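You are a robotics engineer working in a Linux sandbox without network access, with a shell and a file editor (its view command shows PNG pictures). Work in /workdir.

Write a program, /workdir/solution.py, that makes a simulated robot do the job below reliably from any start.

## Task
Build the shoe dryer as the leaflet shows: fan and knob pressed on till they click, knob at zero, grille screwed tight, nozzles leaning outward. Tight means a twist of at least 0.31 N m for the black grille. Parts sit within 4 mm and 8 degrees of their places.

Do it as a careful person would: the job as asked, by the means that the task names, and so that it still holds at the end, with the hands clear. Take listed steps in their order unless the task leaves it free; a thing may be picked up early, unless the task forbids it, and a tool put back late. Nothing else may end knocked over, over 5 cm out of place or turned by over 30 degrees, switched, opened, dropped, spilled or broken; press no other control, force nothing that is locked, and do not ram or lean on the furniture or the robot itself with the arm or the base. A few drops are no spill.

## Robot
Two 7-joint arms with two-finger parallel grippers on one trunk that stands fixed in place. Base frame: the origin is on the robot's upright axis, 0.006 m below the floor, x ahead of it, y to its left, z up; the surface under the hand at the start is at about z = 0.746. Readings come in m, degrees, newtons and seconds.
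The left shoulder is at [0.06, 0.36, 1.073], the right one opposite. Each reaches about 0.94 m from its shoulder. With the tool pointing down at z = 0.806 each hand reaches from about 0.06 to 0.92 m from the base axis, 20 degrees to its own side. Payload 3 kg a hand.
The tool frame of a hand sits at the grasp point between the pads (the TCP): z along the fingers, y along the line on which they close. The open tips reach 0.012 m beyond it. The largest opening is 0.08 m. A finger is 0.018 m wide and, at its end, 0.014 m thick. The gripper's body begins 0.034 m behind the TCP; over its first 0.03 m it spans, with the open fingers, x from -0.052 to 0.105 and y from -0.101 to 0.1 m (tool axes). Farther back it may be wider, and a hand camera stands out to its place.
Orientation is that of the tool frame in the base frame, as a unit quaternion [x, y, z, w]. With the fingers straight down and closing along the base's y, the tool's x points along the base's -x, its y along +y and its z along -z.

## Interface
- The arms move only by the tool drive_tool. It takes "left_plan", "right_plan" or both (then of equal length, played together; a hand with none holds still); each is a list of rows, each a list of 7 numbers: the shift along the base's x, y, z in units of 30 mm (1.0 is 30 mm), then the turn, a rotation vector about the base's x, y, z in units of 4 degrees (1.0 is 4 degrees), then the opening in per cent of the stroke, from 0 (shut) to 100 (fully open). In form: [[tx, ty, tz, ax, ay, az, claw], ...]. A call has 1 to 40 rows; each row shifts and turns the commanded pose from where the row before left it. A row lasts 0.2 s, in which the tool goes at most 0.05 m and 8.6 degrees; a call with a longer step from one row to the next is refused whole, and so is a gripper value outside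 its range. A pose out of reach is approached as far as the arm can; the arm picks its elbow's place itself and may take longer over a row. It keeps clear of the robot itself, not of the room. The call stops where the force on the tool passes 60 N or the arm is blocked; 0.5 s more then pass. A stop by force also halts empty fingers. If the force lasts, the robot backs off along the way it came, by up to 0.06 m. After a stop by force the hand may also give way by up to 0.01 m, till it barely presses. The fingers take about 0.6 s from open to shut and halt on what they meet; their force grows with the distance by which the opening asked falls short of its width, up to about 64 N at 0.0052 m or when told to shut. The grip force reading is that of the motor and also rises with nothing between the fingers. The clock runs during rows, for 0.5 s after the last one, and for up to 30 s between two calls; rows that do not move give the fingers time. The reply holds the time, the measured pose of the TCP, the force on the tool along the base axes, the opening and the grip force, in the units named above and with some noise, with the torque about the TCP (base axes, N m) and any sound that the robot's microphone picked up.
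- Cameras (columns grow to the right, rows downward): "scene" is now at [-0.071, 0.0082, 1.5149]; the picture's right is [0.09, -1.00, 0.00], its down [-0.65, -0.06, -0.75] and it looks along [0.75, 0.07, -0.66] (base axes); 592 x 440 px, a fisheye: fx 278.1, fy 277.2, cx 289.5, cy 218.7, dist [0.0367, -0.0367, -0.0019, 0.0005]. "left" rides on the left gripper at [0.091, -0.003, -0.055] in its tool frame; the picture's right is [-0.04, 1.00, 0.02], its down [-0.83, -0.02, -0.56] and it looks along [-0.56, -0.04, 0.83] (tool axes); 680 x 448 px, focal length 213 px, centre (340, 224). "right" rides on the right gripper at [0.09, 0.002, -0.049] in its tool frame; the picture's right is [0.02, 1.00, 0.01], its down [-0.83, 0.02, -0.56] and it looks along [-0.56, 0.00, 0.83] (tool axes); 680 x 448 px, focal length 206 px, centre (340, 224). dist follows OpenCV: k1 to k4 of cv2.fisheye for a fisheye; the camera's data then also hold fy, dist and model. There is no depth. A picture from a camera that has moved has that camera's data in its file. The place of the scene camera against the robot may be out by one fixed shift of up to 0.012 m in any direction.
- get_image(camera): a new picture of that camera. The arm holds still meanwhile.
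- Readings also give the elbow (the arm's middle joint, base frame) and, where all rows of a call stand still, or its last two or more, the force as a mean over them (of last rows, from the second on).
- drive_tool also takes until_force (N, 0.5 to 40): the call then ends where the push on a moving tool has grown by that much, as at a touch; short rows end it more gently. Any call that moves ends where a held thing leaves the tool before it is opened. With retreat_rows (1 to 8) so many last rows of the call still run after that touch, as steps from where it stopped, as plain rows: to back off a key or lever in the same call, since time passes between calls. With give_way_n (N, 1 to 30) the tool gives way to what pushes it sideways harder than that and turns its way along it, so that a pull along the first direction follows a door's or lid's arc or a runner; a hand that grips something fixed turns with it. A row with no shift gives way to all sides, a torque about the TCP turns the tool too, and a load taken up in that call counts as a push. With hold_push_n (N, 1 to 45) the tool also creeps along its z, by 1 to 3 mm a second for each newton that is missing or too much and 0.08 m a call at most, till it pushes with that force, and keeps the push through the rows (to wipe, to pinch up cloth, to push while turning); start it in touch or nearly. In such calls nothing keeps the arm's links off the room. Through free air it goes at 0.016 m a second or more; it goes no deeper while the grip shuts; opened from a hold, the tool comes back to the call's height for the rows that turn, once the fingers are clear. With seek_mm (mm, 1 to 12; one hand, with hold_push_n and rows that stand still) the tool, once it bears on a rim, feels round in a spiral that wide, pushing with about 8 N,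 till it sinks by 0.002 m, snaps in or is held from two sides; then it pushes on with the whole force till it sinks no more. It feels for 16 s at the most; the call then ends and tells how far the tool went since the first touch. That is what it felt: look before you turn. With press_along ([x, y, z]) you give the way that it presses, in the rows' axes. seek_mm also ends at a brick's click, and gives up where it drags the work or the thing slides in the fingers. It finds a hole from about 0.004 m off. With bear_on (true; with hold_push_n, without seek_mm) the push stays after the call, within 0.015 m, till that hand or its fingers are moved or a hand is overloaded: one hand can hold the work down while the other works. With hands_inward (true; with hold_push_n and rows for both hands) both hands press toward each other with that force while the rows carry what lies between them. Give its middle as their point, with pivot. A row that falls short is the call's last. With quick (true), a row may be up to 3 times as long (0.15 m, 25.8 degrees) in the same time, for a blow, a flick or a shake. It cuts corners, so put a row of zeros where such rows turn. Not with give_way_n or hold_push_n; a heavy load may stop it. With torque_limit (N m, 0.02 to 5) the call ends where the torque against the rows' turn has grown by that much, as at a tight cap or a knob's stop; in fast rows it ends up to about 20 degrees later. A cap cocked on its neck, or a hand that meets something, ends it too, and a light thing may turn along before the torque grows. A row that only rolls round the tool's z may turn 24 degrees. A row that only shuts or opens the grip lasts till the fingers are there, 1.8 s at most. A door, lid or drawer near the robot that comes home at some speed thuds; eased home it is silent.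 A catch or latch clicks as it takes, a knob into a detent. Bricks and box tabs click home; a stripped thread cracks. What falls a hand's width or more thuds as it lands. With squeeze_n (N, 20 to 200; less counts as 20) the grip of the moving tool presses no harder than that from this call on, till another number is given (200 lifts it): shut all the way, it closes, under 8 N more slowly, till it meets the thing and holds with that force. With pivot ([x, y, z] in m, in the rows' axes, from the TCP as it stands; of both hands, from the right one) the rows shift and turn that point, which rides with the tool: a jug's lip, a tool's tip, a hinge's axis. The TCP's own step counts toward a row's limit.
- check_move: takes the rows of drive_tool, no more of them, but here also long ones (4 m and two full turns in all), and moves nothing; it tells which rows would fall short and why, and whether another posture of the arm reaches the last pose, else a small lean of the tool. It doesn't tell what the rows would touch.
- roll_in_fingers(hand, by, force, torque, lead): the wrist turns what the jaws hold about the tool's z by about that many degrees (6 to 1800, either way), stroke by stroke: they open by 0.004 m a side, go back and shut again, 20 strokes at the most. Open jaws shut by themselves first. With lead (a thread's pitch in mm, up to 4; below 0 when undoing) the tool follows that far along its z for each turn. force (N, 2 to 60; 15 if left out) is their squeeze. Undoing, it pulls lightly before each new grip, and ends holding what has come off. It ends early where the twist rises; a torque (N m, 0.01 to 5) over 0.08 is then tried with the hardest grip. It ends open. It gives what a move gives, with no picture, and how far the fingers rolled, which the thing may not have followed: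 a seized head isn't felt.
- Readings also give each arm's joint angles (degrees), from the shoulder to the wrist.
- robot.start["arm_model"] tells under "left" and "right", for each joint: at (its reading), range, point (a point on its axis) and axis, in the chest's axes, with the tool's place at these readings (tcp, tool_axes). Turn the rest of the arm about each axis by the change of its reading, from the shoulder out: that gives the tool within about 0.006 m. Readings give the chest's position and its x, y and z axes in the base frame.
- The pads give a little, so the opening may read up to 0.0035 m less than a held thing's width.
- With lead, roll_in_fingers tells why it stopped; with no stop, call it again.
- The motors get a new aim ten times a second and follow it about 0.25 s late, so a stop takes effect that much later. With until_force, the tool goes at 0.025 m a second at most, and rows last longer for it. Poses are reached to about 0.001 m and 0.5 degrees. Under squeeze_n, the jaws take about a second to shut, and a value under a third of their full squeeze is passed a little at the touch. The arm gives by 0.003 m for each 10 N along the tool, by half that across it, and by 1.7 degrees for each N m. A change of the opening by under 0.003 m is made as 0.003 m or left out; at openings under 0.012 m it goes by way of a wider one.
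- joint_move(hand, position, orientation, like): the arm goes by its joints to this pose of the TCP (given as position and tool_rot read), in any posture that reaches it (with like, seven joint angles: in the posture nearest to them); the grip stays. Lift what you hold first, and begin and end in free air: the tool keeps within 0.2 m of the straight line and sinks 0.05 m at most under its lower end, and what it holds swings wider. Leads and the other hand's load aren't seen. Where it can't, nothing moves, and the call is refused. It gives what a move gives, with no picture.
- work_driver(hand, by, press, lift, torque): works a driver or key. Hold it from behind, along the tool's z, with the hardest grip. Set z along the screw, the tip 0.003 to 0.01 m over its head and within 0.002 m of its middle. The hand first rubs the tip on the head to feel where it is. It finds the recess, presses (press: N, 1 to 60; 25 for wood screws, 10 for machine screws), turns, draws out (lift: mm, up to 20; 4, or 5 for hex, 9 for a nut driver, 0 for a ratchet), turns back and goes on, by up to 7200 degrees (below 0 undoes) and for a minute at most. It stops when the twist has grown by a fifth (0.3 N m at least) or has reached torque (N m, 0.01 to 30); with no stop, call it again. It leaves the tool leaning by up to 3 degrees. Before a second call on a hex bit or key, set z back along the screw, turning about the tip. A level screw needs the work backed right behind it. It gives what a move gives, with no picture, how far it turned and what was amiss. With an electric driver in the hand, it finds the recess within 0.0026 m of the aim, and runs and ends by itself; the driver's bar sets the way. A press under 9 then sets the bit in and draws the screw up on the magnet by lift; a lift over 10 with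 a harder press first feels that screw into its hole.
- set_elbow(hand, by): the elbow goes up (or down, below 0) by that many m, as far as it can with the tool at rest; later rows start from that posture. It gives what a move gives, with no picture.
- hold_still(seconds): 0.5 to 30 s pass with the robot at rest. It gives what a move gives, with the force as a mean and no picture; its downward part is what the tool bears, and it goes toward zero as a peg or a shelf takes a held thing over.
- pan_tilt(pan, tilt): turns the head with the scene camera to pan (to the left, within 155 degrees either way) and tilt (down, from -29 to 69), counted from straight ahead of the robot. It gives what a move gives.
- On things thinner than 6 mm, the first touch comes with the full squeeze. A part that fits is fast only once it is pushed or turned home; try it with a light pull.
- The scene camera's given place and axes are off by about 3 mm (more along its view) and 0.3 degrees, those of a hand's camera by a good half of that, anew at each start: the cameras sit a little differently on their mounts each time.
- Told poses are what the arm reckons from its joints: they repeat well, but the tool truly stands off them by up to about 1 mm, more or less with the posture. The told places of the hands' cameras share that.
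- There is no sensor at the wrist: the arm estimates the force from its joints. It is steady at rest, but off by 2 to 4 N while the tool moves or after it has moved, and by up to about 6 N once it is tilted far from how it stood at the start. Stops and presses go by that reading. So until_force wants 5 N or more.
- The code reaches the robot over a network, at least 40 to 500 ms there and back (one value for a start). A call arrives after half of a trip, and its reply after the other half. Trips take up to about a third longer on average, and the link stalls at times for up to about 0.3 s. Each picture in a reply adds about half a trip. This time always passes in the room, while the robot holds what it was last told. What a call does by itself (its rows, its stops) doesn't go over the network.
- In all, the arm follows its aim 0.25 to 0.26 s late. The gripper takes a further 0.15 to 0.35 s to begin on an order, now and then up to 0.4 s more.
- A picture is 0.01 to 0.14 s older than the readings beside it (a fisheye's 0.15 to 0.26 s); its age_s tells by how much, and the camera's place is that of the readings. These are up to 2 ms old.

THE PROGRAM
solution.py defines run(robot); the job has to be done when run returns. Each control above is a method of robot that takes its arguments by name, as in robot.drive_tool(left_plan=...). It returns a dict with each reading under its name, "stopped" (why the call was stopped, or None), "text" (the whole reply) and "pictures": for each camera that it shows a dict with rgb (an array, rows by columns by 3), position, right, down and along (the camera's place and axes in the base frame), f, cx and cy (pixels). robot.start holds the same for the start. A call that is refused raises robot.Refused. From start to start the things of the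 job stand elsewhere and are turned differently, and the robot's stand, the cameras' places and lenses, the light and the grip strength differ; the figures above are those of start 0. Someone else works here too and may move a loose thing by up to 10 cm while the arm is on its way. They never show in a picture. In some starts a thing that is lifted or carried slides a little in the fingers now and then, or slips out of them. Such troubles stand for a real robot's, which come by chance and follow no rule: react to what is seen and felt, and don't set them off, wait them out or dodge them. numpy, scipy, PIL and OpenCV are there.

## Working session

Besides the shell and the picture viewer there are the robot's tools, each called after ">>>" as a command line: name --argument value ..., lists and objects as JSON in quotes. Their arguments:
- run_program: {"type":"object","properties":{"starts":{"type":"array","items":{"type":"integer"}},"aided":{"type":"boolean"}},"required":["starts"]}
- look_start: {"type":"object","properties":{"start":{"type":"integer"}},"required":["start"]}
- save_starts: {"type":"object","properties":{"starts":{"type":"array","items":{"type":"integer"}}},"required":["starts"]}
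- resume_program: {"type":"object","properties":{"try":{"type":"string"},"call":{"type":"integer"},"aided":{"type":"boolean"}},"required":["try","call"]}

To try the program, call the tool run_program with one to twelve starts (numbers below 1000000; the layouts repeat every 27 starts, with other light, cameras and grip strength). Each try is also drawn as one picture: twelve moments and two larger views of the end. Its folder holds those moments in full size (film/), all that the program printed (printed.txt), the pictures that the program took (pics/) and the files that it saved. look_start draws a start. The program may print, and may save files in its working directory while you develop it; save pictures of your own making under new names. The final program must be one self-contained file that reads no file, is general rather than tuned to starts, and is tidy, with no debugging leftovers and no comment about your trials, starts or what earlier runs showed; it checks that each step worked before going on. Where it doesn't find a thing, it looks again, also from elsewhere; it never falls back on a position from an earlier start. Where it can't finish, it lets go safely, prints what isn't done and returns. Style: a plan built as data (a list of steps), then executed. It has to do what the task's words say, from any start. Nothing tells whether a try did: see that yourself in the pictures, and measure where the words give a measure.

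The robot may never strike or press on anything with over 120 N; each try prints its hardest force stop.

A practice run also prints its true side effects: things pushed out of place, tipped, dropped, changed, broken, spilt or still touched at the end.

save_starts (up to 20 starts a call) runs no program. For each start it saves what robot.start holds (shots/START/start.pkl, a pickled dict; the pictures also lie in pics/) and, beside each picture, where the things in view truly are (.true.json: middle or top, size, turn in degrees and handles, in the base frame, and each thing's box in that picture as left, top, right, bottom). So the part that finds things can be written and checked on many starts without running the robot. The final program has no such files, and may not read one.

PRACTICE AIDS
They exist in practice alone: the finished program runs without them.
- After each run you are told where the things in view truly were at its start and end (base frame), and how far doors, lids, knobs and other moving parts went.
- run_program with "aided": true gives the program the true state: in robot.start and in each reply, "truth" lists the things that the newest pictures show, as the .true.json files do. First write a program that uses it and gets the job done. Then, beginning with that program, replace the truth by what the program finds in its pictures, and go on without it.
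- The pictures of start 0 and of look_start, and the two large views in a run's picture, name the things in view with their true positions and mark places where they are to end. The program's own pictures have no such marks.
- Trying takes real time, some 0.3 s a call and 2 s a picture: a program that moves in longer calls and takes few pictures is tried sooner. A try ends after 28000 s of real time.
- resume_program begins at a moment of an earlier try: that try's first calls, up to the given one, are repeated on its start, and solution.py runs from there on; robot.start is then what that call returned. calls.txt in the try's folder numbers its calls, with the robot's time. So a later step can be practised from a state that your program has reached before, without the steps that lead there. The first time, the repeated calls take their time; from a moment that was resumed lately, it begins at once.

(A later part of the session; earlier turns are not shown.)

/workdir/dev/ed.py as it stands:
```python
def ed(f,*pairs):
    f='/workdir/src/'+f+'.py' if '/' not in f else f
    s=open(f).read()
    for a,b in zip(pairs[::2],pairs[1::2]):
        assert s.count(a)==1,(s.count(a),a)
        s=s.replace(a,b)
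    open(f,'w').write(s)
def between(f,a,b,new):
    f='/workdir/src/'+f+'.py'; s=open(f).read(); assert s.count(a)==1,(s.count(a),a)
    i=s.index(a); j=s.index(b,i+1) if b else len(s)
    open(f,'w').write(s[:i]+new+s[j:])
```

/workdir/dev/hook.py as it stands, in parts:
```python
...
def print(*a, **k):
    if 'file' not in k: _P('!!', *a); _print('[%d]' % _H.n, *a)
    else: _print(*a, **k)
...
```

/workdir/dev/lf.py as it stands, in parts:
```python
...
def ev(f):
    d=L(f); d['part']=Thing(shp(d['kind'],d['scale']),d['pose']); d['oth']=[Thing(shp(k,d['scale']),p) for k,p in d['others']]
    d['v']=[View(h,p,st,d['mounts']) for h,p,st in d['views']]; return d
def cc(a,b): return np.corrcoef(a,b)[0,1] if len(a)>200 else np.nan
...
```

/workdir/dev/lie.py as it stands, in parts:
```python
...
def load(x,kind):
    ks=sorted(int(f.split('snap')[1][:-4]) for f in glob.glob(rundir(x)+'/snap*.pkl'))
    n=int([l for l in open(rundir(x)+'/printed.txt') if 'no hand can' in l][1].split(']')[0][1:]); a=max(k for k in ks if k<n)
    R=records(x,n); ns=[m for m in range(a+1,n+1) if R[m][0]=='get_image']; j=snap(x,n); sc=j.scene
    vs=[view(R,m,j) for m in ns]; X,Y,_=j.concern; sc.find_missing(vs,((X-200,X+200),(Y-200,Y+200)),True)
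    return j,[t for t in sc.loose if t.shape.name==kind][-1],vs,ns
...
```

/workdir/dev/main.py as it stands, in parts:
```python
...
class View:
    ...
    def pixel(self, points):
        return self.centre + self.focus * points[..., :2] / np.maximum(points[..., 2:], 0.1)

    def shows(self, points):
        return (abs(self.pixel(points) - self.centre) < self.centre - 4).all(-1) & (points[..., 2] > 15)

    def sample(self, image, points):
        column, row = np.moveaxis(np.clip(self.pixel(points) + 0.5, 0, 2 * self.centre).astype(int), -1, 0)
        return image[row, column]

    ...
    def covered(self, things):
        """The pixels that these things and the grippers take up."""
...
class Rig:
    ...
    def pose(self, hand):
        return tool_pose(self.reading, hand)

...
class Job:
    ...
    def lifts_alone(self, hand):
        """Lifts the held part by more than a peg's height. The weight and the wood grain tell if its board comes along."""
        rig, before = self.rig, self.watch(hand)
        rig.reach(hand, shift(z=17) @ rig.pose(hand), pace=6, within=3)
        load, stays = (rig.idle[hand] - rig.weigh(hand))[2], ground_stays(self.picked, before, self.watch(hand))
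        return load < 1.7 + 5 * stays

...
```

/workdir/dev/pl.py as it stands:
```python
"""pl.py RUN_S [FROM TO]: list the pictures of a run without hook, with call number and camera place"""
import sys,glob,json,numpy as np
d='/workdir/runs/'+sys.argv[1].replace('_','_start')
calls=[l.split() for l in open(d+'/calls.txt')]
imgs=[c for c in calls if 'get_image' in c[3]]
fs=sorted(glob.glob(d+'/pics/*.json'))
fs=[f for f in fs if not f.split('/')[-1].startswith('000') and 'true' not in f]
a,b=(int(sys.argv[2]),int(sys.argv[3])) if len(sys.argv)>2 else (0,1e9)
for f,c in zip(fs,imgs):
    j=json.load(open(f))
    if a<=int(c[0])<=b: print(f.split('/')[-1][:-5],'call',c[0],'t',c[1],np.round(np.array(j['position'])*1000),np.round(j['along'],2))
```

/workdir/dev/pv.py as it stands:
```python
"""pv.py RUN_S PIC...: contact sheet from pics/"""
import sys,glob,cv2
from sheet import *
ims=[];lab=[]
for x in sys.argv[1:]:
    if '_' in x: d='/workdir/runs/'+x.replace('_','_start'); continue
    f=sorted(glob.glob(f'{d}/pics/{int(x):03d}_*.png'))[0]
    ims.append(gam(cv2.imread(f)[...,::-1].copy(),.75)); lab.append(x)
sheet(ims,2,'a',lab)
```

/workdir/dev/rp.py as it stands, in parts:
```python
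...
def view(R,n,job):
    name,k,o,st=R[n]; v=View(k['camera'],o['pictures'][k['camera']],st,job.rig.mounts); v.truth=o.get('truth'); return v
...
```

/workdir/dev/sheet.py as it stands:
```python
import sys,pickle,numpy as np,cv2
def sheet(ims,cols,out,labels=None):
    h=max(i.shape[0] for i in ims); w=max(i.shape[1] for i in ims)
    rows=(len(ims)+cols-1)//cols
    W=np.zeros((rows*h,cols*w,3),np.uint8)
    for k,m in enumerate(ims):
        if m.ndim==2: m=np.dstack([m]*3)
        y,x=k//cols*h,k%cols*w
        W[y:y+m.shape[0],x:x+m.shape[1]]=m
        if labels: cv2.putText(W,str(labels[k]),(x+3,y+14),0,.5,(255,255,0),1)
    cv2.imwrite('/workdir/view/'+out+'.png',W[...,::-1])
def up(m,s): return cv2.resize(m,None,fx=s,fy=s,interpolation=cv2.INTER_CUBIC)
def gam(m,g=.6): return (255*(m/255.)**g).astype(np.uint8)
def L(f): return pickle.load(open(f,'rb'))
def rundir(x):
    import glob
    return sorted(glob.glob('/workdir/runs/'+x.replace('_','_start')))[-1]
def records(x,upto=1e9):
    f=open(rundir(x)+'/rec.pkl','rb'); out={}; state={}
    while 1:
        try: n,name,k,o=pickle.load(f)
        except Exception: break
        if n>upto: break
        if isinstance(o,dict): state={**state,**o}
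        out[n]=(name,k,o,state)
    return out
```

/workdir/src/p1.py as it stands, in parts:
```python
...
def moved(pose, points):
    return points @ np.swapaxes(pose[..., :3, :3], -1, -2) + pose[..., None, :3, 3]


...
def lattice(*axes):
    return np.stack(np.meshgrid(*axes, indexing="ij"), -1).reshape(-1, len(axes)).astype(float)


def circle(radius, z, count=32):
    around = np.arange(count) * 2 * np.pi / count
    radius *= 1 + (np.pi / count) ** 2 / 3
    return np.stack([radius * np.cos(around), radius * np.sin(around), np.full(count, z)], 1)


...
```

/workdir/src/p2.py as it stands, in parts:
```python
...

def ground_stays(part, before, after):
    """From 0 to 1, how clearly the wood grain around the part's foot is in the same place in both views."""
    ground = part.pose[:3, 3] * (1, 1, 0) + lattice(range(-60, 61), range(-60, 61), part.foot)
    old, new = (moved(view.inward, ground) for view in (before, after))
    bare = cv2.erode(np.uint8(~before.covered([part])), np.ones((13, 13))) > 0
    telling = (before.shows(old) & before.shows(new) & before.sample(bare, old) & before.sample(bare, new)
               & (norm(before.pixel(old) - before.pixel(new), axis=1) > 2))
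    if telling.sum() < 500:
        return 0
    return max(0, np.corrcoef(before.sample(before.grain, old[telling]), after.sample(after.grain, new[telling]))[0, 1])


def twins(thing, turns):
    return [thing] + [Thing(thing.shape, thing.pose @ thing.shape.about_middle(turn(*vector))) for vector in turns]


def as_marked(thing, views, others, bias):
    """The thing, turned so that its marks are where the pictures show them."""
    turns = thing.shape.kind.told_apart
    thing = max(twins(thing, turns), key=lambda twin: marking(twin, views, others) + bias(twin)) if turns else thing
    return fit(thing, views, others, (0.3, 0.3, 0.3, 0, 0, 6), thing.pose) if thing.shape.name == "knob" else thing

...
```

View /workdir/view/a.png

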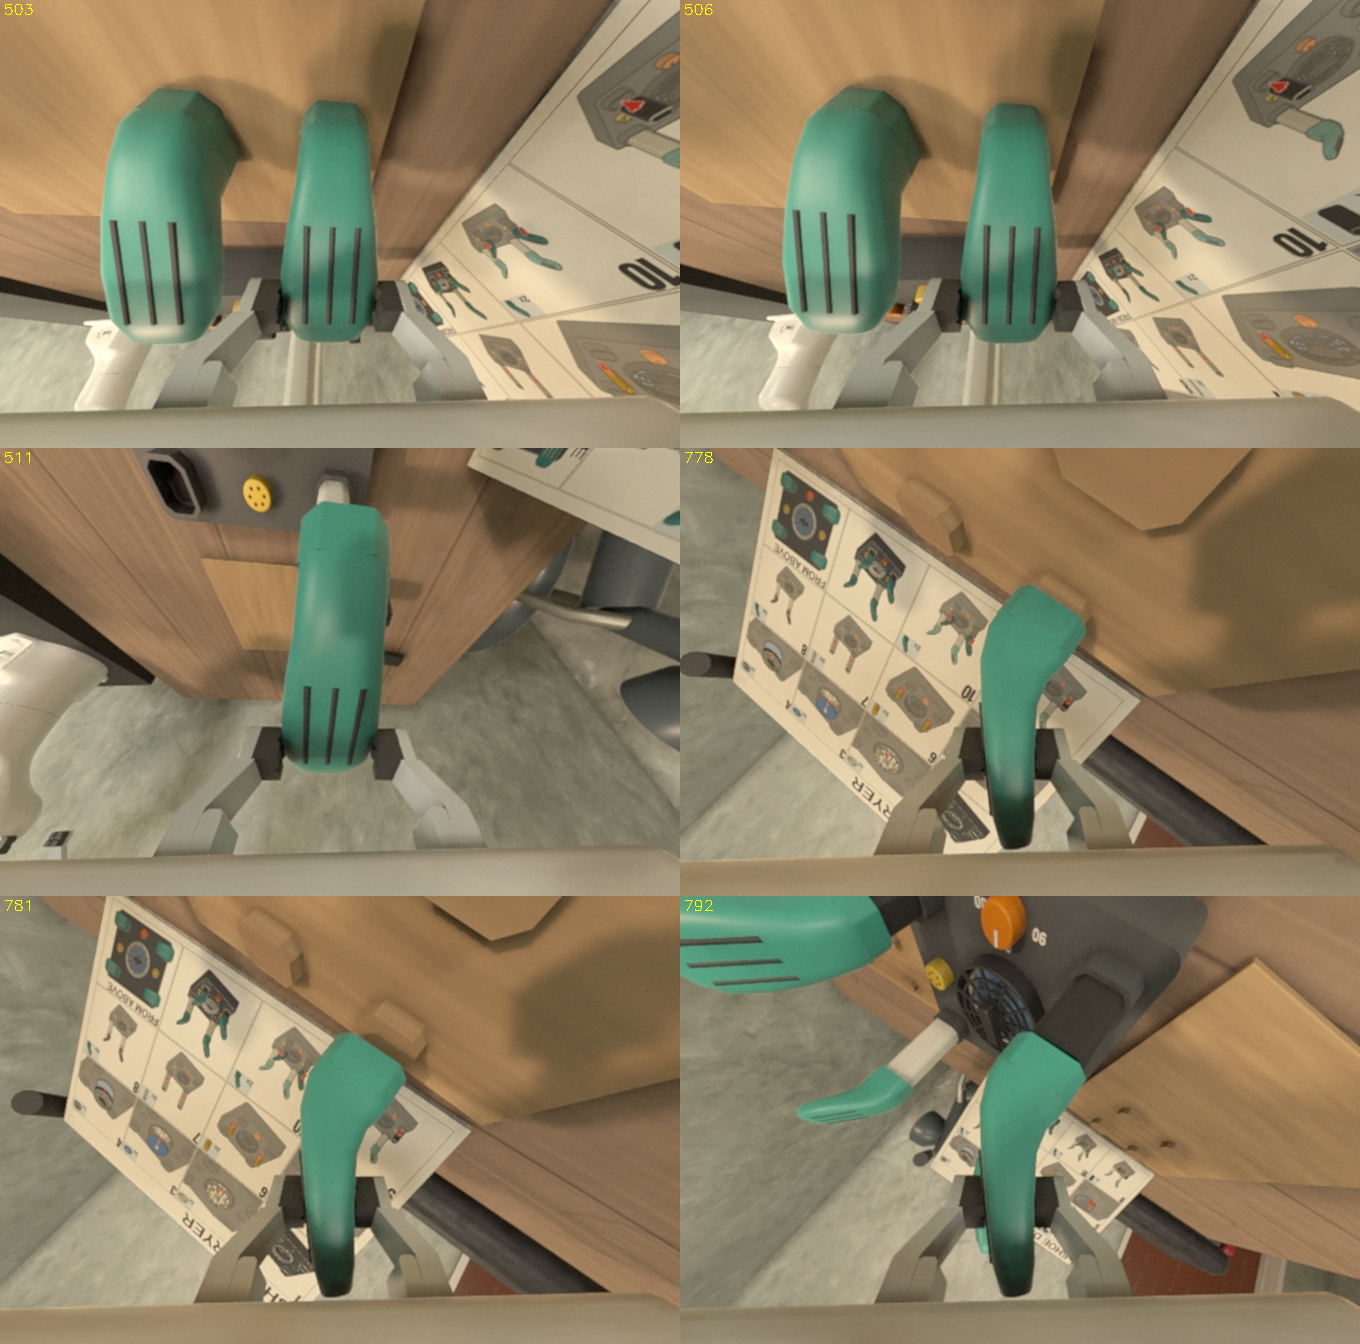

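```bash
cd /workdir/dev; grep -n "^def circle" -A6 ../src/p1.py; grep -n "^def lattice" -A5 ../src/p1.py; grep -n "^def moved" -A5 ../src/p1.py; cat > lf2.py <<'E'
from lf import *
def var(d,heights,others,reach=60,step=1,minmove=2):
    part,(before,after)=d['part'],d['v']
    off=lattice(range(-reach,reach+1,step),range(-reach,reach+1,step),0)
    ground=part.pose[:3,3]*(1,1,0)+off+(0,0,part.foot)
    old,new=(moved(v.inward,ground) for v in (before,after))
    bare=cv2.erode(np.uint8(~before.covered([part,*d['oth'][:99*others]])),np.ones((13,13)))>0
    t=(before.shows(old)&before.shows(new)&before.sample(bare,old)&before.sample(bare,new)&(norm(before.pixel(old)-before.pixel(new),axis=1)>minmove))
    A=before.sample(before.grain,old[t]); B=after.sample(after.grain,new[t])
    G=np.concatenate([np.zeros((1,3)),circle(1/250,0,8),circle(1/130,0,12)])
    return cc(A,B),max(cc(A,after.sample(after.grain,moved(after.inward,ground[t]+np.outer(h*(1+off[t]@g),(0,0,1))))) for h in heights for g in G),t.sum()
V={'v0':((6,8,10,12,14,16,18),1),'v1':((9,11,13,15,17),1),'v2':((9,11,13,15,17),0),'v3':((9,11,13,15,17),1,60,1,5),'v4':((9,11,13,15,17),1,80,1,5),'v5':((9,11,13,15,17),1,45,1,3),'v6':((11,13,15,17),1,60,1,3)}
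res={}
for f in sorted(glob.glob('lifts/*.pkl'))[int(sys.argv[1])::2]:
    d=ev(f); res[d['name']]=dict({k:var(d,*a) for k,a in V.items()},load=d['load'],kind=d['kind'],res=d['res'])
pickle.dump(res,open(f'/tmp/lg{sys.argv[1]}.pkl','wb'))
E
time (python3 lf2.py 0 & python3 lf2.py 1; wait); python3 - <<'E'
import pickle,numpy as np
r={**pickle.load(open('/tmp/lg0.pkl','rb')),**pickle.load(open('/tmp/lg1.pkl','rb'))}
N=list(r); free=np.array([r[n]['v0'][0]-r[n]['v0'][1]>-.08 for n in N])
for k in 'v0 v1 v2 v3 v4 v5 v6'.split():
    a=np.array([r[n][k] for n in N]); d=a[:,0]-a[:,1]
    print(k,'nan',np.isnan(d).sum(),'minN',a[:,2].min(),'free',np.sort(d[free])[:8].round(2),'stuck',np.sort(d[~free])[::-1][:8].round(2))
a=np.array([r[n]['v1'] for n in N]); d=a[:,0]-a[:,1]
for i in np.argsort(d):
    if -.22<d[i]<.1: print(N[i],a[i].round(2),r[N[i]]['load'],r[N[i]]['kind'],r[N[i]]['res'])
E
```

```text
102:def circle(radius, z, count=32):
103-    around = np.arange(count) * 2 * np.pi / count
104-    radius *= 1 + (np.pi / count) ** 2 / 3
105-    return np.stack([radius * np.cos(around), radius * np.sin(around), np.full(count, z)], 1)
106-
107-
108-def octagon(a, b, cut, z):
98:def lattice(*axes):
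99-    return np.stack(np.meshgrid(*axes, indexing="ij"), -1).reshape(-1, len(axes)).astype(float)
100-
101-
102-def circle(radius, z, count=32):
103-    around = np.arange(count) * 2 * np.pi / count
78:def moved(pose, points):
79-    return points @ np.swapaxes(pose[..., :3, :3], -1, -2) + pose[..., None, :3, 3]
80-
81-
82-def way(start, end):
83-    """The shift and the rotation vector, in base axes, that lead from one pose to another."""
v0 nan 0 minN 2145.0 free [-0.07 -0.03 -0.02 -0.02 -0.01  0.    0.01  0.01] stuck [-0.14 -0.16 -0.18 -0.19 -0.19 -0.21 -0.21 -0.22]
v1 nan 0 minN 2145.0 free [-0.05 -0.03  0.    0.01  0.03  0.04  0.05  0.05] stuck [-0.14 -0.15 -0.18 -0.19 -0.19 -0.19 -0.2  -0.21]
v2 nan 0 minN 2145.0 free [-0.05 -0.03  0.    0.01  0.03  0.04  0.05  0.05] stuck [-0.16 -0.17 -0.18 -0.19 -0.19 -0.19 -0.2  -0.22]
v3 nan 0 minN 964.0 free [-0.05 -0.03  0.    0.01  0.03  0.04  0.05  0.05] stuck [-0.14 -0.17 -0.18 -0.19 -0.19 -0.2  -0.2  -0.21]
v4 nan 0 minN 3361.0 free [-0.12 -0.11 -0.05  0.07  0.1   0.1   0.1   0.11] stuck [-0.06 -0.09 -0.09 -0.12 -0.12 -0.13 -0.14 -0.14]
v5 nan 1 minN 132.0 free [-0.11 -0.06 -0.05 -0.03 -0.02 -0.02 -0.02 -0.01] stuck [-0.14 -0.16 -0.18 -0.2  -0.21 -0.21 -0.21 -0.24]
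v6 nan 0 minN 1763.0 free [-0.03  0.01  0.01  0.04  0.08  0.09  0.09  0.09] stuck [-0.15 -0.16 -0.18 -0.19 -0.19 -0.19 -0.2  -0.2 ]
067_179_435 [1.400e-01 3.500e-01 6.467e+03] 4.6 nozzle STUCK
058_1120_616 [1.000e-02 2.300e-01 6.577e+03] 4.0 nozzle STUCK
066_163_587 [-4.000e-02  1.700e-01  8.524e+03] 4.0 nozzle STUCK
066_160_782 [1.200e-01 3.100e-01 8.658e+03] 5.5 nozzle STUCK
051_133_788 [1.10e-01 3.00e-01 6.12e+03] 3.2 nozzle STUCK
080_217_649 [-5.000e-02  1.400e-01  8.356e+03] 4.5 nozzle STUCK
080_217_694 [3.000e-02 2.100e-01 8.318e+03] 5.8 nozzle STUCK
051_133_507 [3.00e-02 1.80e-01 7.55e+03] 7.8 nozzle STUCK
064_150_552 [4.000e-02 1.800e-01 7.956e+03] 4.2 nozzle STUCK
066_157_557 [1.100e-01 1.600e-01 9.946e+03] 0.2 short duct free
063_143_546 [1.000e-01 1.300e-01 9.811e+03] 1.6 short duct free
051_132_543 [3.300e-01 3.300e-01 7.074e+03] -1.8 nozzle free
080_1034_551 [1.0000e-01 1.0000e-01 1.0053e+04] 2.4 short duct STUCK
058_1131_617 [3.500e-01 3.200e-01 7.079e+03] 2.3 nozzle free
064_155_740 [4.700e-01 4.300e-01 7.558e+03] 2.8 nozzle free
051_133_579 [3.000e-01 2.600e-01 7.688e+03] 3.3 nozzle STUCK
051_112_415 [3.70e-01 3.10e-01 4.43e+03] 0.4 nozzle free
051_120_591 [1.400e-01 7.000e-02 8.148e+03] 2.3 nozzle free
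051_120_616 [2.20e-01 1.40e-01 6.99e+03] 1.2 nozzle free
051_120_544 [1.000e-01 2.000e-02 8.428e+03] 2.6 nozzle STUCK
051_126_546 [1.400e-01 6.000e-02 7.985e+03] 3.8 nozzle STUCK
067_170_435 [1.600e-01 7.000e-02 7.753e+03] -0.2 nozzle free
051_133_522 [1.600e-01 7.000e-02 7.274e+03] 2.3 nozzle free
051_120_559 [1.400e-01 4.000e-02 8.204e+03] 3.1 nozzle STUCK
066_167_672 [4.000e-01 3.000e-01 3.097e+03] -0.5 short duct free
051_126_414 [1.800e-01 8.000e-02 8.279e+03] 1.1 nozzle free
real	2m50.163s
user	5m30.844s
sys	0m1.206s
```

```bash
cd /workdir/dev; python3 - <<'E'
from ed import *
s=open('/workdir/src/p2.py').read()
old=s[s.index('def ground_stays'):s.index('def twins')]
new='''def ground_stays(part, before, after):
    """How much better the wood grain around a lifted part fits a ground at rest than one that has risen and tipped with it."""
    around = lattice(range(-60, 61), range(-60, 61), 0)
    ground = around + (*part.pose[:2, 3], part.foot)
    old, new = (moved(view.inward, ground) for view in (before, after))
    bare = cv2.erode(np.uint8(~before.covered([part])), np.ones((13, 13))) > 0
    telling = (before.shows(old) & before.shows(new) & before.sample(bare, old) & before.sample(bare, new)
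               & (norm(before.pixel(old) - before.pixel(new), axis=1) > 3))
    if telling.sum() < 500:
        return 0
    grain = before.sample(before.grain, old[telling])

    def match(rise, slope):
        risen = ground[telling] + np.outer(1 + around[telling] @ slope, (0, 0, rise))
        return np.corrcoef(grain, after.sample(after.grain, moved(after.inward, risen)))[0, 1]

    slopes = [np.zeros(3), *circle(1 / 250, 0, 8), *circle(1 / 130, 0, 12)]
    return match(0, slopes[0]) + 0.06 - max(match(rise, slope) for rise in range(11, 18, 2) for slope in slopes)


'''
ed('p2',old,new)
ed('p4','return load < 1.7 + 5 * stays','return load < 2 + 50 * stays')
E
python3 pl.py 081_234 640 963 | awk '{printf "%s %s %s%s%s%s|", $1,$3,$6,$7,$8,$9; if(NR%4==0)print ""}'
```

```text
659_left 640 [674.344.1099.]|662_left 643 [704.173.1091.]|665_left 647 [560.268.1088.]|669_left 650 [525.96.1027.]|
671_left 665 [5.530e+021.000e+001.046e+03][|675_left 669 [834.339.922.][|679_left 671 [840.350.897.][|691_left 675 [827.501.1003.]|
696_left 679 [731.369.1036.]|699_left 688 [819.230.1058.]|703_left 691 [840.380.928.][|706_left 694 [845.388.884.][|
721_left 698 [843.512.1022.]|726_left 702 [730.431.1005.]|728_left 711 [765.260.1074.]|732_left 714 [884.335.931.][|
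736_left 716 [884.336.901.][|745_left 720 [822.526.991.][|748_left 724 [704.414.1049.]|751_left 733 [789.251.1062.]|
755_left 736 [888.349.933.][|759_left 739 [887.350.902.][|769_left 743 [832.533.1011.]|772_left 747 [715.445.1048.]|
774_left 757 [770.272.1070.]|778_left 760 [887.350.933.][|782_left 763 [886.350.902.][|791_left 767 [805.538.1041.]|
794_left 771 [707.399.1041.]|798_left 783 [810.247.1067.]|802_left 787 [803.434.839.][|806_left 790 [803.433.808.][|
816_left 794 [827.564.1026.]|819_left 799 [720.476.987.][|822_left 812 [797.309.1023.]|826_left 816 [839.413.922.][|
830_left 818 [846.416.870.][|843_left 822 [810.551.998.][|847_left 826 [710.408.1027.]|850_left 838 [831.278.1007.]|
854_left 841 [838.417.925.][|859_left 843 [843.420.879.][|872_left 847 [828.550.995.][-0.01|876_left 851 [721.463.1016.]|
878_left 864 [796.295.1046.]|882_left 868 [844.404.922.][|887_left 870 [849.406.876.][|899_left 873 [832.540.991.][-0.13|
902_left 877 [733.479.1020.]|904_left 887 [799.305.1030.]|908_left 890 [844.406.925.][|912_left 892 [849.409.878.][|
925_left 896 [832.547.1026.]|929_left 900 [731.449.992.][|932_left 904 [781.282.1067.]|935_left 907 [787.411.863.][|
939_left 920 [787.412.833.][|949_left 924 [816.584.1006.]|952_left 926 [696.450.1048.]|954_left 930 [804.304.1029.]|
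958_left 933 [839.430.922.][|962_left 936 [844.432.866.][|966_left 939 [847.429.867.][|969_left 945 [847.429.884.][|
983_left 947 [835.566.1012.]|987_left 950 [718.488.1035.]|989_left 953 [786.317.1017.]|993_left 955 [868.439.923.][-0.03|
996_left 957 [868.438.862.][-0.03|999_left 959 [868.438.862.][-0.03|
```

```bash
cd /workdir/dev; python3 pv.py 081_234 675 679 736 830 887 966
```

```text
(no output)
```

View /workdir/view/a.png

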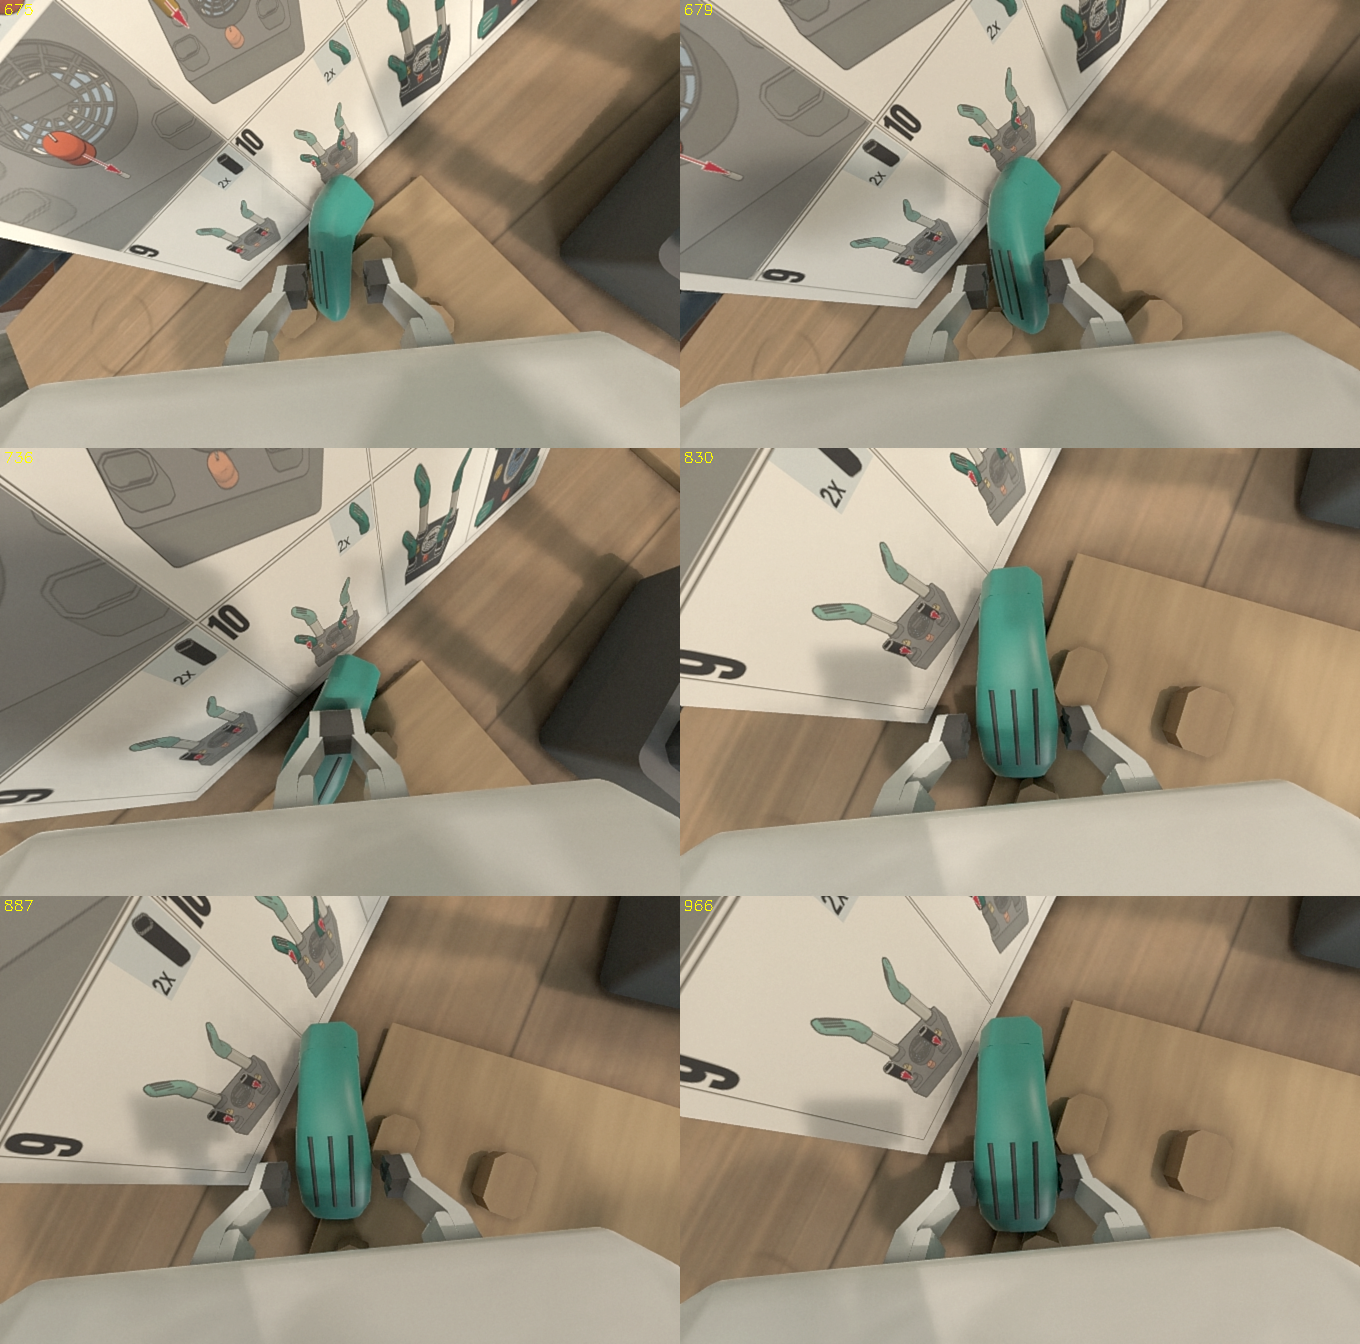

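```bash
cd /workdir/dev; python3 pl.py 081_243 560 680 | awk '{printf "%s %s %s%s%s%s|", $1,$3,$6,$7,$8,$9; if(NR%4==0)print ""}'; grep -n "^def recognise" -A22 ../src/p2.py; grep -n "^def likeness" -A26 ../src/p2.py;  grep -n "^def way" -A8 ../src/p1.py
```

```text
612_left 563 [533.-37.903.][-0.18|627_left 577 [508.206.1082.]|630_left 580 [377.80.1065.]|632_left 582 [411.-53.1047.]|
643_right 592 [608.26.901.][-0.|646_right 595 [617.23.866.][|657_right 606 [608.-244.1018.]|660_right 609 [464.-134.1037.]|
662_right 611 [539.29.1019.]|673_left 621 [800.212.1093.]|675_left 623 [738.56.1025.]|677_left 625 [702.-42.1041.]|
691_left 638 [778.217.1082.]|693_left 640 [710.53.1062.]|695_left 642 [738.-29.1043.]|707_left 653 [804.259.1115.]|
710_left 656 [745.88.1018.]|712_left 658 [717.-11.1062.]|725_left 671 [800.256.1114.]|728_left 674 [731.82.1032.]|
731_left 676 [724.-24.1058.]|372:def recognise(guess, views, others, spread):
373-    """The best fit near a guess, of all the turns in which the thing looks alike, and its likeness."""
374-    shape = guess.shape
375-    views = sorted((v for v in views if v.shows(moved(v.inward, guess.middle))[0]),
376-                   key=lambda v: norm(v.told[:3, 3] - guess.middle))[:5]
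377-    others = [t for t in others if norm(t.middle - guess.middle) < t.shape.radius + shape.radius + 120]
378-
379-    def best_of(things):
380-        return max(((likeness(thing, views, others) or 0, thing) for thing in things), key=lambda pair: pair[0])
381-
382-    first = fit(guess, views, others, spread)
383-    thing = best_of([first] + [fit(twin, views, others, spread) for twin in twins(first, shape.kind.alike)])[1]
384-    thing = as_marked(thing, views, others, lambda twin: 0.2 * twin.pose[2, 2])
385-    score, thing = best_of([thing, fit(thing, views, others, np.divide(spread, 2))])
386-    flat_score, flat = best_of([fit(levelled(thing), views, others, (1, 1, 1, 0, 0, 3), search=False)])
387-    tipped = norm(way(thing.pose, flat.pose)[3:5]) > 3.5 and score > flat_score + 0.04
388-    return (0.85 * score, thing) if tipped else (max(score, flat_score), flat)
218:def likeness(thing, views, others, coloured=1):
219-    """From 0 to 1, how well the pictures show the thing; None where it is hidden. coloured: how much its colour counts."""
220-    lines = outlines(thing, views, others, 0)
221-    if sum(len(line.points) for line in lines) <= 0.3 * sum(len(line.points) for line in outlines(thing, views, [], 0)):
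222-        return None
223-    edges = np.concatenate([(line.strength * np.exp(-line.offset ** 2 / max(1, line.zoom))).max(1) for line in lines])
224-    colour = [[0.5]]
225-    for view in (line.view for line in lines if coloured):
226-        points = moved(view.inward @ thing.pose, thing.shape.skin[:400])
227-        colour.append(view.sample(view.colours[thing.shape.kind.colour], points[view.visible(points, [thing, *others])]))
228-    return edges.mean() * (1 - coloured * ramp(np.concatenate(colour).mean(), 0.5, 0.05))
229-
230-
231-def marking(thing, views, others):
232-    """How clearly the light and the dark marks of the thing are where they belong; 0 where they are hidden."""
233-    total, marks = 0, np.array(thing.shape.kind.marks) * thing.shape.scale
234-    for view in views:
235-        pose = view.inward @ thing.pose
236-        points = moved(pose, marks)
237-        seen = view.visible(points.reshape(-1, 3), [thing, *others]).reshape(marks.shape[:3])
238-        shown = seen.mean(2).min(1) > 0.5
239-        if shown.any():
240-            shade = np.log(view.sample(view.light[..., 1], points[shown]) + 0.002)
241-            light, dark = np.average(shade, 2, seen[shown]).T
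242-            spot = points[seen].mean(0)
243-            squarely = max(0, abs(pose[:3, 2] @ spot) / norm(spot) - 0.2)
244-            total += ((light - dark).max() - 0.12) * squarely * min(1, (250 / spot[2]) ** 2)
82:def way(start, end):
83-    """The shift and the rotation vector, in base axes, that lead from one pose to another."""
84-    turned = Rotation.from_matrix(end[..., :3, :3] @ np.swapaxes(start[..., :3, :3], -1, -2))
85-    return np.concatenate([(end - start)[..., :3, 3], turned.as_rotvec(degrees=True)], -1)
86-
87-
88-def nudged(pose, change):
89-    """The pose after a shift and a turn about its own origin, both in base axes."""
90-    origin = shift(*np.moveaxis(pose[..., :3, 3], -1, 0))
```

```bash
cd /workdir/dev; python3 pl.py 081_243 545 564; python3 pv.py 081_243 612 627 632 643
```

```text
596_left call 547 t 821.0 [762. 404. 854.] [ 0.63 -0.28 -0.73]
600_left call 551 t 825.3 [762. 404. 872.] [ 0.62 -0.28 -0.73]
606_left call 557 t 837.4 [536. -37. 916.] [-0.21  0.9   0.38]
608_left call 559 t 838.9 [534. -37. 899.] [-0.19  0.91  0.38]
612_left call 563 t 842.7 [533. -37. 903.] [-0.18  0.91  0.38]
```

View /workdir/view/a.png

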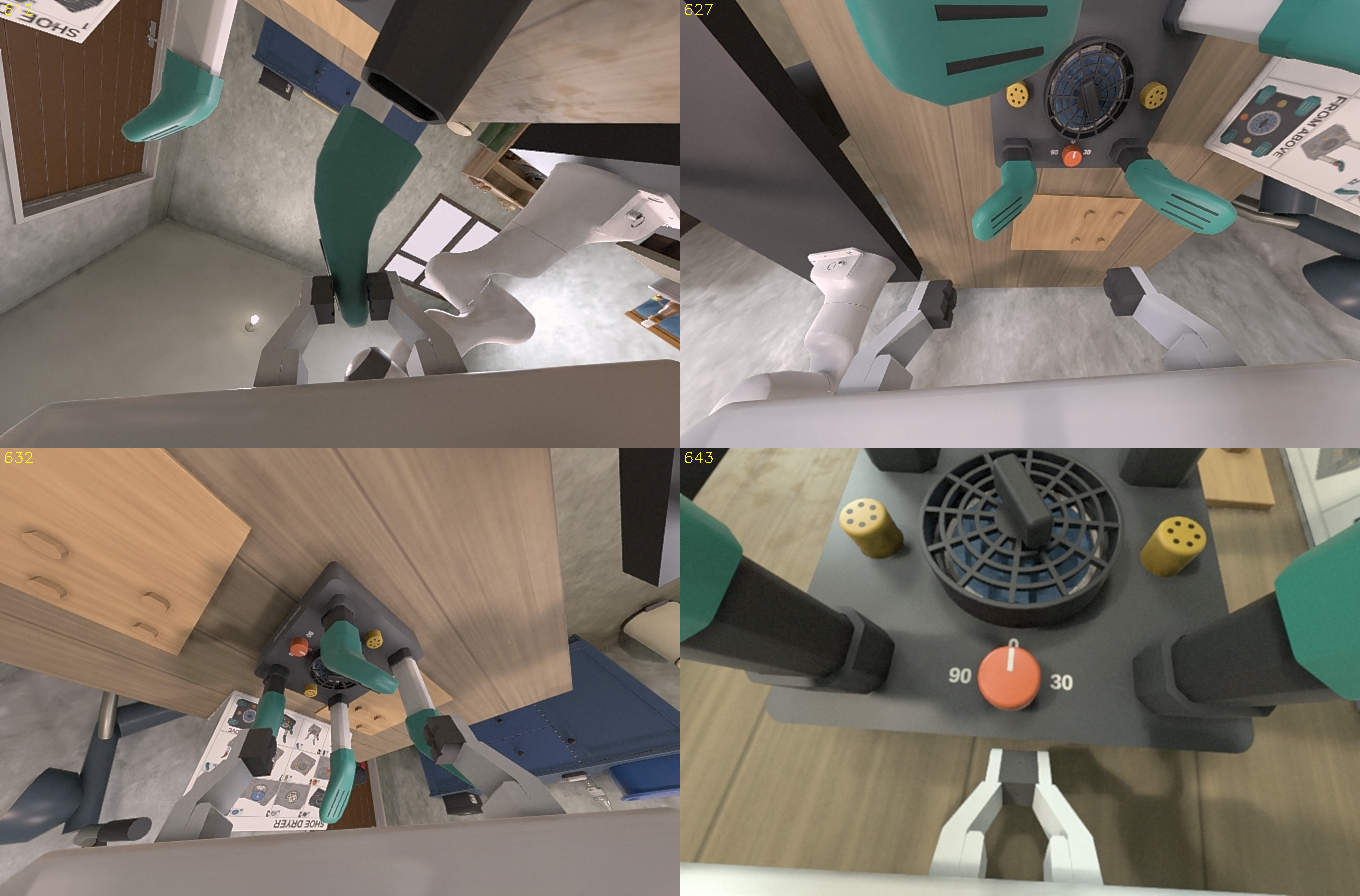

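```bash
cd /workdir; grep -n '"base"' -A8 src/p1.py | head -50; grep -n "def ground_stays" -A3 src/p2.py; grep -n "50 \* stays" src/p4.py; cat dev/ed.py
```

```text
244:    "base": Kind("grey", base_faces(), alike=spun(90), marks=((LABELS, LABELS * (1, -1, 1)),), told_apart=spun(180),
245-                 holds=tuple(((x, y, 74), 36, 8, ACROSS, 0) for x, y in product((-86, 86), (-76, 76)))),
246-    "leaflet": Kind("paper", leaflet_faces(), swing=30),
247-    "nozzle": Kind("teal", nozzle_faces(), (UPRIGHT, UPRIGHT, (0, -131, 0), (0, 75, 0), (87, 0, 0), (-87, 0, 0)),
248-                   hollow=True,
249-                   holds=(((25, 0, 76), 46, 12, ACROSS, 0), ((31, 0, 83), 46, 5, ACROSS, 1), ((17, 0, 65), 45, 7, ACROSS, 0.7),
250-                          ((0.5, 0, 28), 35.4, 12, ACROSS, 0), ((0, 0, 12), 35, 8, ACROSS, 0.5),
251-                          ((0, 0, 12), 45, 8, spun(90, 270), 0.5), ((22, 0, 71.5), 24, 8, spun(90, 270, lean=35), 1.5),
252-                          *(((27, y, 78), 19.6, 6, spun(a, lean=36), 2.5) for y, a in product((-8, 8), (90, 270))))),
248:def ground_stays(part, before, after):
249-    """How much better the wood grain around a lifted part fits a ground at rest than one that has risen and tipped with it."""
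250-    around = lattice(range(-60, 61), range(-60, 61), 0)
251-    ground = around + (*part.pose[:2, 3], part.foot)
767:        return load < 2 + 50 * stays
def ed(f,*pairs):
    f='/workdir/src/'+f+'.py' if '/' not in f else f
    s=open(f).read()
    for a,b in zip(pairs[::2],pairs[1::2]):
        assert s.count(a)==1,(s.count(a),a)
        s=s.replace(a,b)
    open(f,'w').write(s)
def between(f,a,b,new):
    f='/workdir/src/'+f+'.py'; s=open(f).read(); assert s.count(a)==1,(s.count(a),a)
    i=s.index(a); j=s.index(b,i+1) if b else len(s)
    open(f,'w').write(s[:i]+new+s[j:])
```

```bash
cd /workdir; sed -n 150,317p src/p1.py
```

```text
    """Points strewn over triangles, so many to the square mm."""
    area = norm(np.cross(faces[:, 1] - faces[:, 0], faces[:, 2] - faces[:, 0]), axis=1) / 2
    chosen = RANDOM.choice(len(faces), int(area.sum() * density), p=area / area.sum())
    return np.einsum("nk,nkj->nj", RANDOM.dirichlet((1, 1, 1), len(chosen)), faces[chosen])


# ---------------------------------------------------------------------------------------------------- the things

def base_faces():
    body = [rounded(120, 110, 12, 3), rounded(120, 110, 12, 60), circle(43, 60, 40), circle(43, 26, 40)]
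    socket = tube((23, 18, 8), (19.4, 14.4, 6), 60, 82)
    return [loft(body), patch(circle(16, 30, 20)), lathe([(3, 60), (3, 68.5)], 12) + (0, -83, 0),
            lathe([(49.3, 60), (49.3, 69.3), (46.5, 69.3), (46.5, 60)], 40, closed=False),
            *(socket + (x, y, 0) for x, y in product((-86, 86), (-76, 76))),
            *(patch(circle(13.4, 60, 24)) + (x, 0, 0) for x in (-86, 86))]


def leaflet_faces():
    return [moved(turn(y=-60), block(0, 322, -210, 210, 0, 0.5))]


def fan_faces():
    blade = loft([[(39, 4.3, z), (26.6, -1, z), (26.6, -2.6, z), (39, 2.7, z)] for z in (2, 14)])
    return [lathe([(40, 0), (40, 2), (9, 2), (9, 27)]), *(moved(turn(z=a), blade) for a in range(0, 360, 30))]


def filter_faces():
    return [lathe([(45.6, 0), (45.6, 4)], 40), patch(circle(42, 4, 40)), lathe([(8, 4), (8, 15)], 20)]


def grille_faces():
    hoops = [lathe([(a, z), (b, z), (b, 21), (a, 21), (a, z)], 36, closed=False)
             for a, b, z in ((50.4, 53, 0), (40, 42, 19), (31, 33, 19), (22, 24, 19))]
    spokes = [moved(turn(z=a), block(13, 51, -1.2, 1.2, 19, 21)) for a in range(0, 360, 30)]
    return [lathe([(14, 19), (14, 21)], 20), block(-21, 21, -6.2, 6.2, 21, 34), *hoops, *spokes]


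def knob_faces():
    return [lathe([(13.7, 0), (13.7, 15), (13.3, 16.7)]), patch(oblong(-1.2, 1.2, 2, 12.5, 17.5))]


def cartridge_faces():
    return [lathe([(12.5, 0.2), (12.8, 2), (12.8, 48), (12.5, 49.8)])]


def duct_faces(length):
    return [tube((19, 14, 6.2), (16, 11, 4.4), 0, length)]


def nozzle_faces():
    sections = [(-0.4, 22, 0, 22.9, 17.6), (0.9, 33, 6, 20.2, 17.8), (4.4, 43.9, 14, 17.3, 18.8),
                (10.6, 55.7, 24, 13.2, 21.2), (19.7, 68.6, 32, 11.2, 22.9), (29.7, 81.5, 36, 9.3, 23),
                (39.2, 92.1, 38, 7, 21.3), (44.4, 98.6, 40, 6, 15.9), (45.9, 101.9, 40, 3, 10.5)]
    ring = circle(1, 0, 20).round(9)
    ring = np.sign(ring) * abs(ring / ring.max()) ** 0.51
    mouth, collar = (19.4, 14.4, 6), (22.5, 17.5, 7.8)
    return [loft([octagon(*mouth, 19.5), octagon(*mouth, 0), octagon(*collar, 0), octagon(*collar, 22)]),
            loft([moved(shift(x, 0, z) @ turn(y=lean), ring * (a, b, 0)) for x, z, lean, a, b in sections])]


@dataclass(frozen=True)
class Kind:
    """A thing at its nominal size. Turns are rotation vectors."""
    colour: str
    faces: list
    rests: tuple = ((0, 0, 0),)  # the turns in which it lies on a table
    alike: tuple = ()            # turns that leave its outline much the same
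    marks: tuple = ()            # patterns of light points and dark points, any of which may be in view
    told_apart: tuple = ()       # the turns that only the marks tell apart
    holds: tuple = ()            # middle of the hold, width, how far the fingertips pass it, turns of the jaws, poorness
    swing: float = 180           # how far it may stand turned, either way
    reversible: bool = False     # whether either end may go in
    hollow: bool = False         # whether it may stand on a peg


def spun(*angles, lean=0):
    return tuple(tuple(way(np.eye(4), turn(y=lean) @ turn(z=a))[3:]) for a in angles)


def duct_kind(colour, length):
    places = ((length - 18, 12, 0), (18, 12, 0), (length - 12, 6, 0.4), (12, 6, 0.4), (length / 2, 6, 0.3))
    flats = ((28, 0, 0), (38, 90, 0.2), (38, 45, 3), (38, 135, 3))
    return Kind(colour, duct_faces(length), (UPRIGHT, (90, 0, 0), (0, 90, 0)), spun(45, 90, 135),
                reversible=True, hollow=True,
                holds=tuple(((0, 0, z), width, beyond, spun(a, a + 180), poorness + narrowness)
                            for (z, beyond, poorness), (width, a, narrowness) in product(places, flats)))


UPRIGHT, OVERTURNED = (0, 0, 0), (180, 0, 0)
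ACROSS, ALL_ROUND, BY_THE_ENDS = spun(0, 180), spun(*range(0, 360, 30)), ((90, 0, 0), (-90, 0, 0))
LABELS = np.concatenate([lattice((-3, -1, 1, 3), (-2, 0, 2), 60) + at for at in ((0, -63, 0), (-27, -81, 0), (27, -81, 0))])
POINTER = lattice((-0.3, 0.3), range(5, 12), 17.3)
VENTS = np.concatenate([circle(7.4, 50, 6) + offset for offset in circle(0.7, 0, 4)])
KINDS = {
    "base": Kind("grey", base_faces(), alike=spun(90), marks=((LABELS, LABELS * (1, -1, 1)),), told_apart=spun(180),
                 holds=tuple(((x, y, 74), 36, 8, ACROSS, 0) for x, y in product((-86, 86), (-76, 76)))),
    "leaflet": Kind("paper", leaflet_faces(), swing=30),
    "nozzle": Kind("teal", nozzle_faces(), (UPRIGHT, UPRIGHT, (0, -131, 0), (0, 75, 0), (87, 0, 0), (-87, 0, 0)),
                   hollow=True,
                   holds=(((25, 0, 76), 46, 12, ACROSS, 0), ((31, 0, 83), 46, 5, ACROSS, 1), ((17, 0, 65), 45, 7, ACROSS, 0.7),
                          ((0.5, 0, 28), 35.4, 12, ACROSS, 0), ((0, 0, 12), 35, 8, ACROSS, 0.5),
                          ((0, 0, 12), 45, 8, spun(90, 270), 0.5), ((22, 0, 71.5), 24, 8, spun(90, 270, lean=35), 1.5),
                          *(((27, y, 78), 19.6, 6, spun(a, lean=36), 2.5) for y, a in product((-8, 8), (90, 270))))),
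    "filter": Kind("blue", filter_faces(), holds=(((0, 0, 11), 16, 4.5, ALL_ROUND, 0),)),
    "knob": Kind("orange", knob_faces(), (UPRIGHT, (90, 0, 0), OVERTURNED),
                 marks=((POINTER, POINTER * (12, 1, 1)), (circle(7.5, 0, 14), circle(1.2, 0, 14))),
                 told_apart=spun(*range(10, 360, 10)) + spun(*range(0, 360, 15), lean=180),
                 holds=(*(((0, 0, z), 28, 6, ALL_ROUND, poorness) for z, poorness in ((11, 0), (13, 1), (4, 1))),
                        ((0, 0, 8.3), 17, 6, BY_THE_ENDS, 1.5))),
    "fan": Kind("white", fan_faces(), holds=(((0, 0, 21.5), 18, 5.5, ALL_ROUND, 0),)),
    "long duct": duct_kind("white", 140),
    "grille": Kind("black", grille_faces(), (UPRIGHT, OVERTURNED), spun(30, 60, 90, 120, 150),
                   holds=(((0, 0, 29), 12.4, 5.5, ACROSS, 0),)),
    "short duct": duct_kind("black", 80),
    "cartridge": Kind("yellow", cartridge_faces(), (UPRIGHT, (90, 0, 0), OVERTURNED),
                      marks=tuple(moved(turn(z=(a + 30, a)), VENTS) for a in range(0, 60, 10)), told_apart=(OVERTURNED,),
                      holds=(*(((0, 0, z), 25.6, 6, ALL_ROUND, 0) for z in (43, 8)),
                             ((0, 0, 25), 49.6, 6, BY_THE_ENDS, 0.5))),
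}


class Shape:
    """A kind of thing at the size of this kit, with its edges and points on and around it."""

    def __init__(self, name, scale):
        self.name, self.kind, self.scale = name, KINDS[name], scale
        self.faces = np.concatenate(self.kind.faces) * scale
        normals = np.cross(self.faces[:, 1] - self.faces[:, 0], self.faces[:, 2] - self.faces[:, 0])
        normals /= norm(normals, axis=1, keepdims=True) + 1e-12
        sides = {}
        for face, normal in zip(self.faces.round(4).tolist(), normals):
            for k in range(3):
                sides.setdefault(tuple(sorted((tuple(face[k]), tuple(face[k - 1])))), []).append(normal)
        flanks = np.array([(pair[0], pair[-1]) for pair in sides.values()])
        flat = np.where([len(pair) > 1 for pair in sides.values()], flanks.prod(1).sum(1), 0)
        bent = flat < 0.9999
        self.edges, self.flanks, self.sharp = np.array(list(sides))[bent], flanks[bent], flat[bent] < 0.8
        hull = ConvexHull(np.unique(self.faces.reshape(-1, 3), axis=0))
        self.corners = hull.points[hull.vertices]
        self.middle = (hull.min_bound + hull.max_bound) / 2
        self.radius = norm(self.corners - self.middle, axis=1).max()
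        self.skin = scatter(self.faces, min(1.0, 60 / self.radius))
        rim = max(5.0, self.radius / 10)
        near = RANDOM.uniform(hull.min_bound - 2 * rim, hull.max_bound + 2 * rim, (2000, 3))
        outside = (near @ hull.equations[:, :3].T + hull.equations[:, 3]).max(1)
        self.halo = near[abs(outside - 1.2 * rim) < 0.6 * rim][:90]
        self.core = self.middle + 0.92 * (self.skin[:70] - self.middle)

    def about_middle(self, change):
        return shift(*self.middle) @ change @ shift(*-self.middle)


@dataclass(eq=False)
class Thing:
    shape: Shape
    pose: np.ndarray

    @property
    def middle(self):
        return moved(self.pose, self.shape.middle)[0]

    @property
    def foot(self):
        return moved(self.pose, self.shape.corners)[:, 2].min()

    @property
    def top(self):
        return moved(self.pose, self.shape.corners)[:, 2].max()
```

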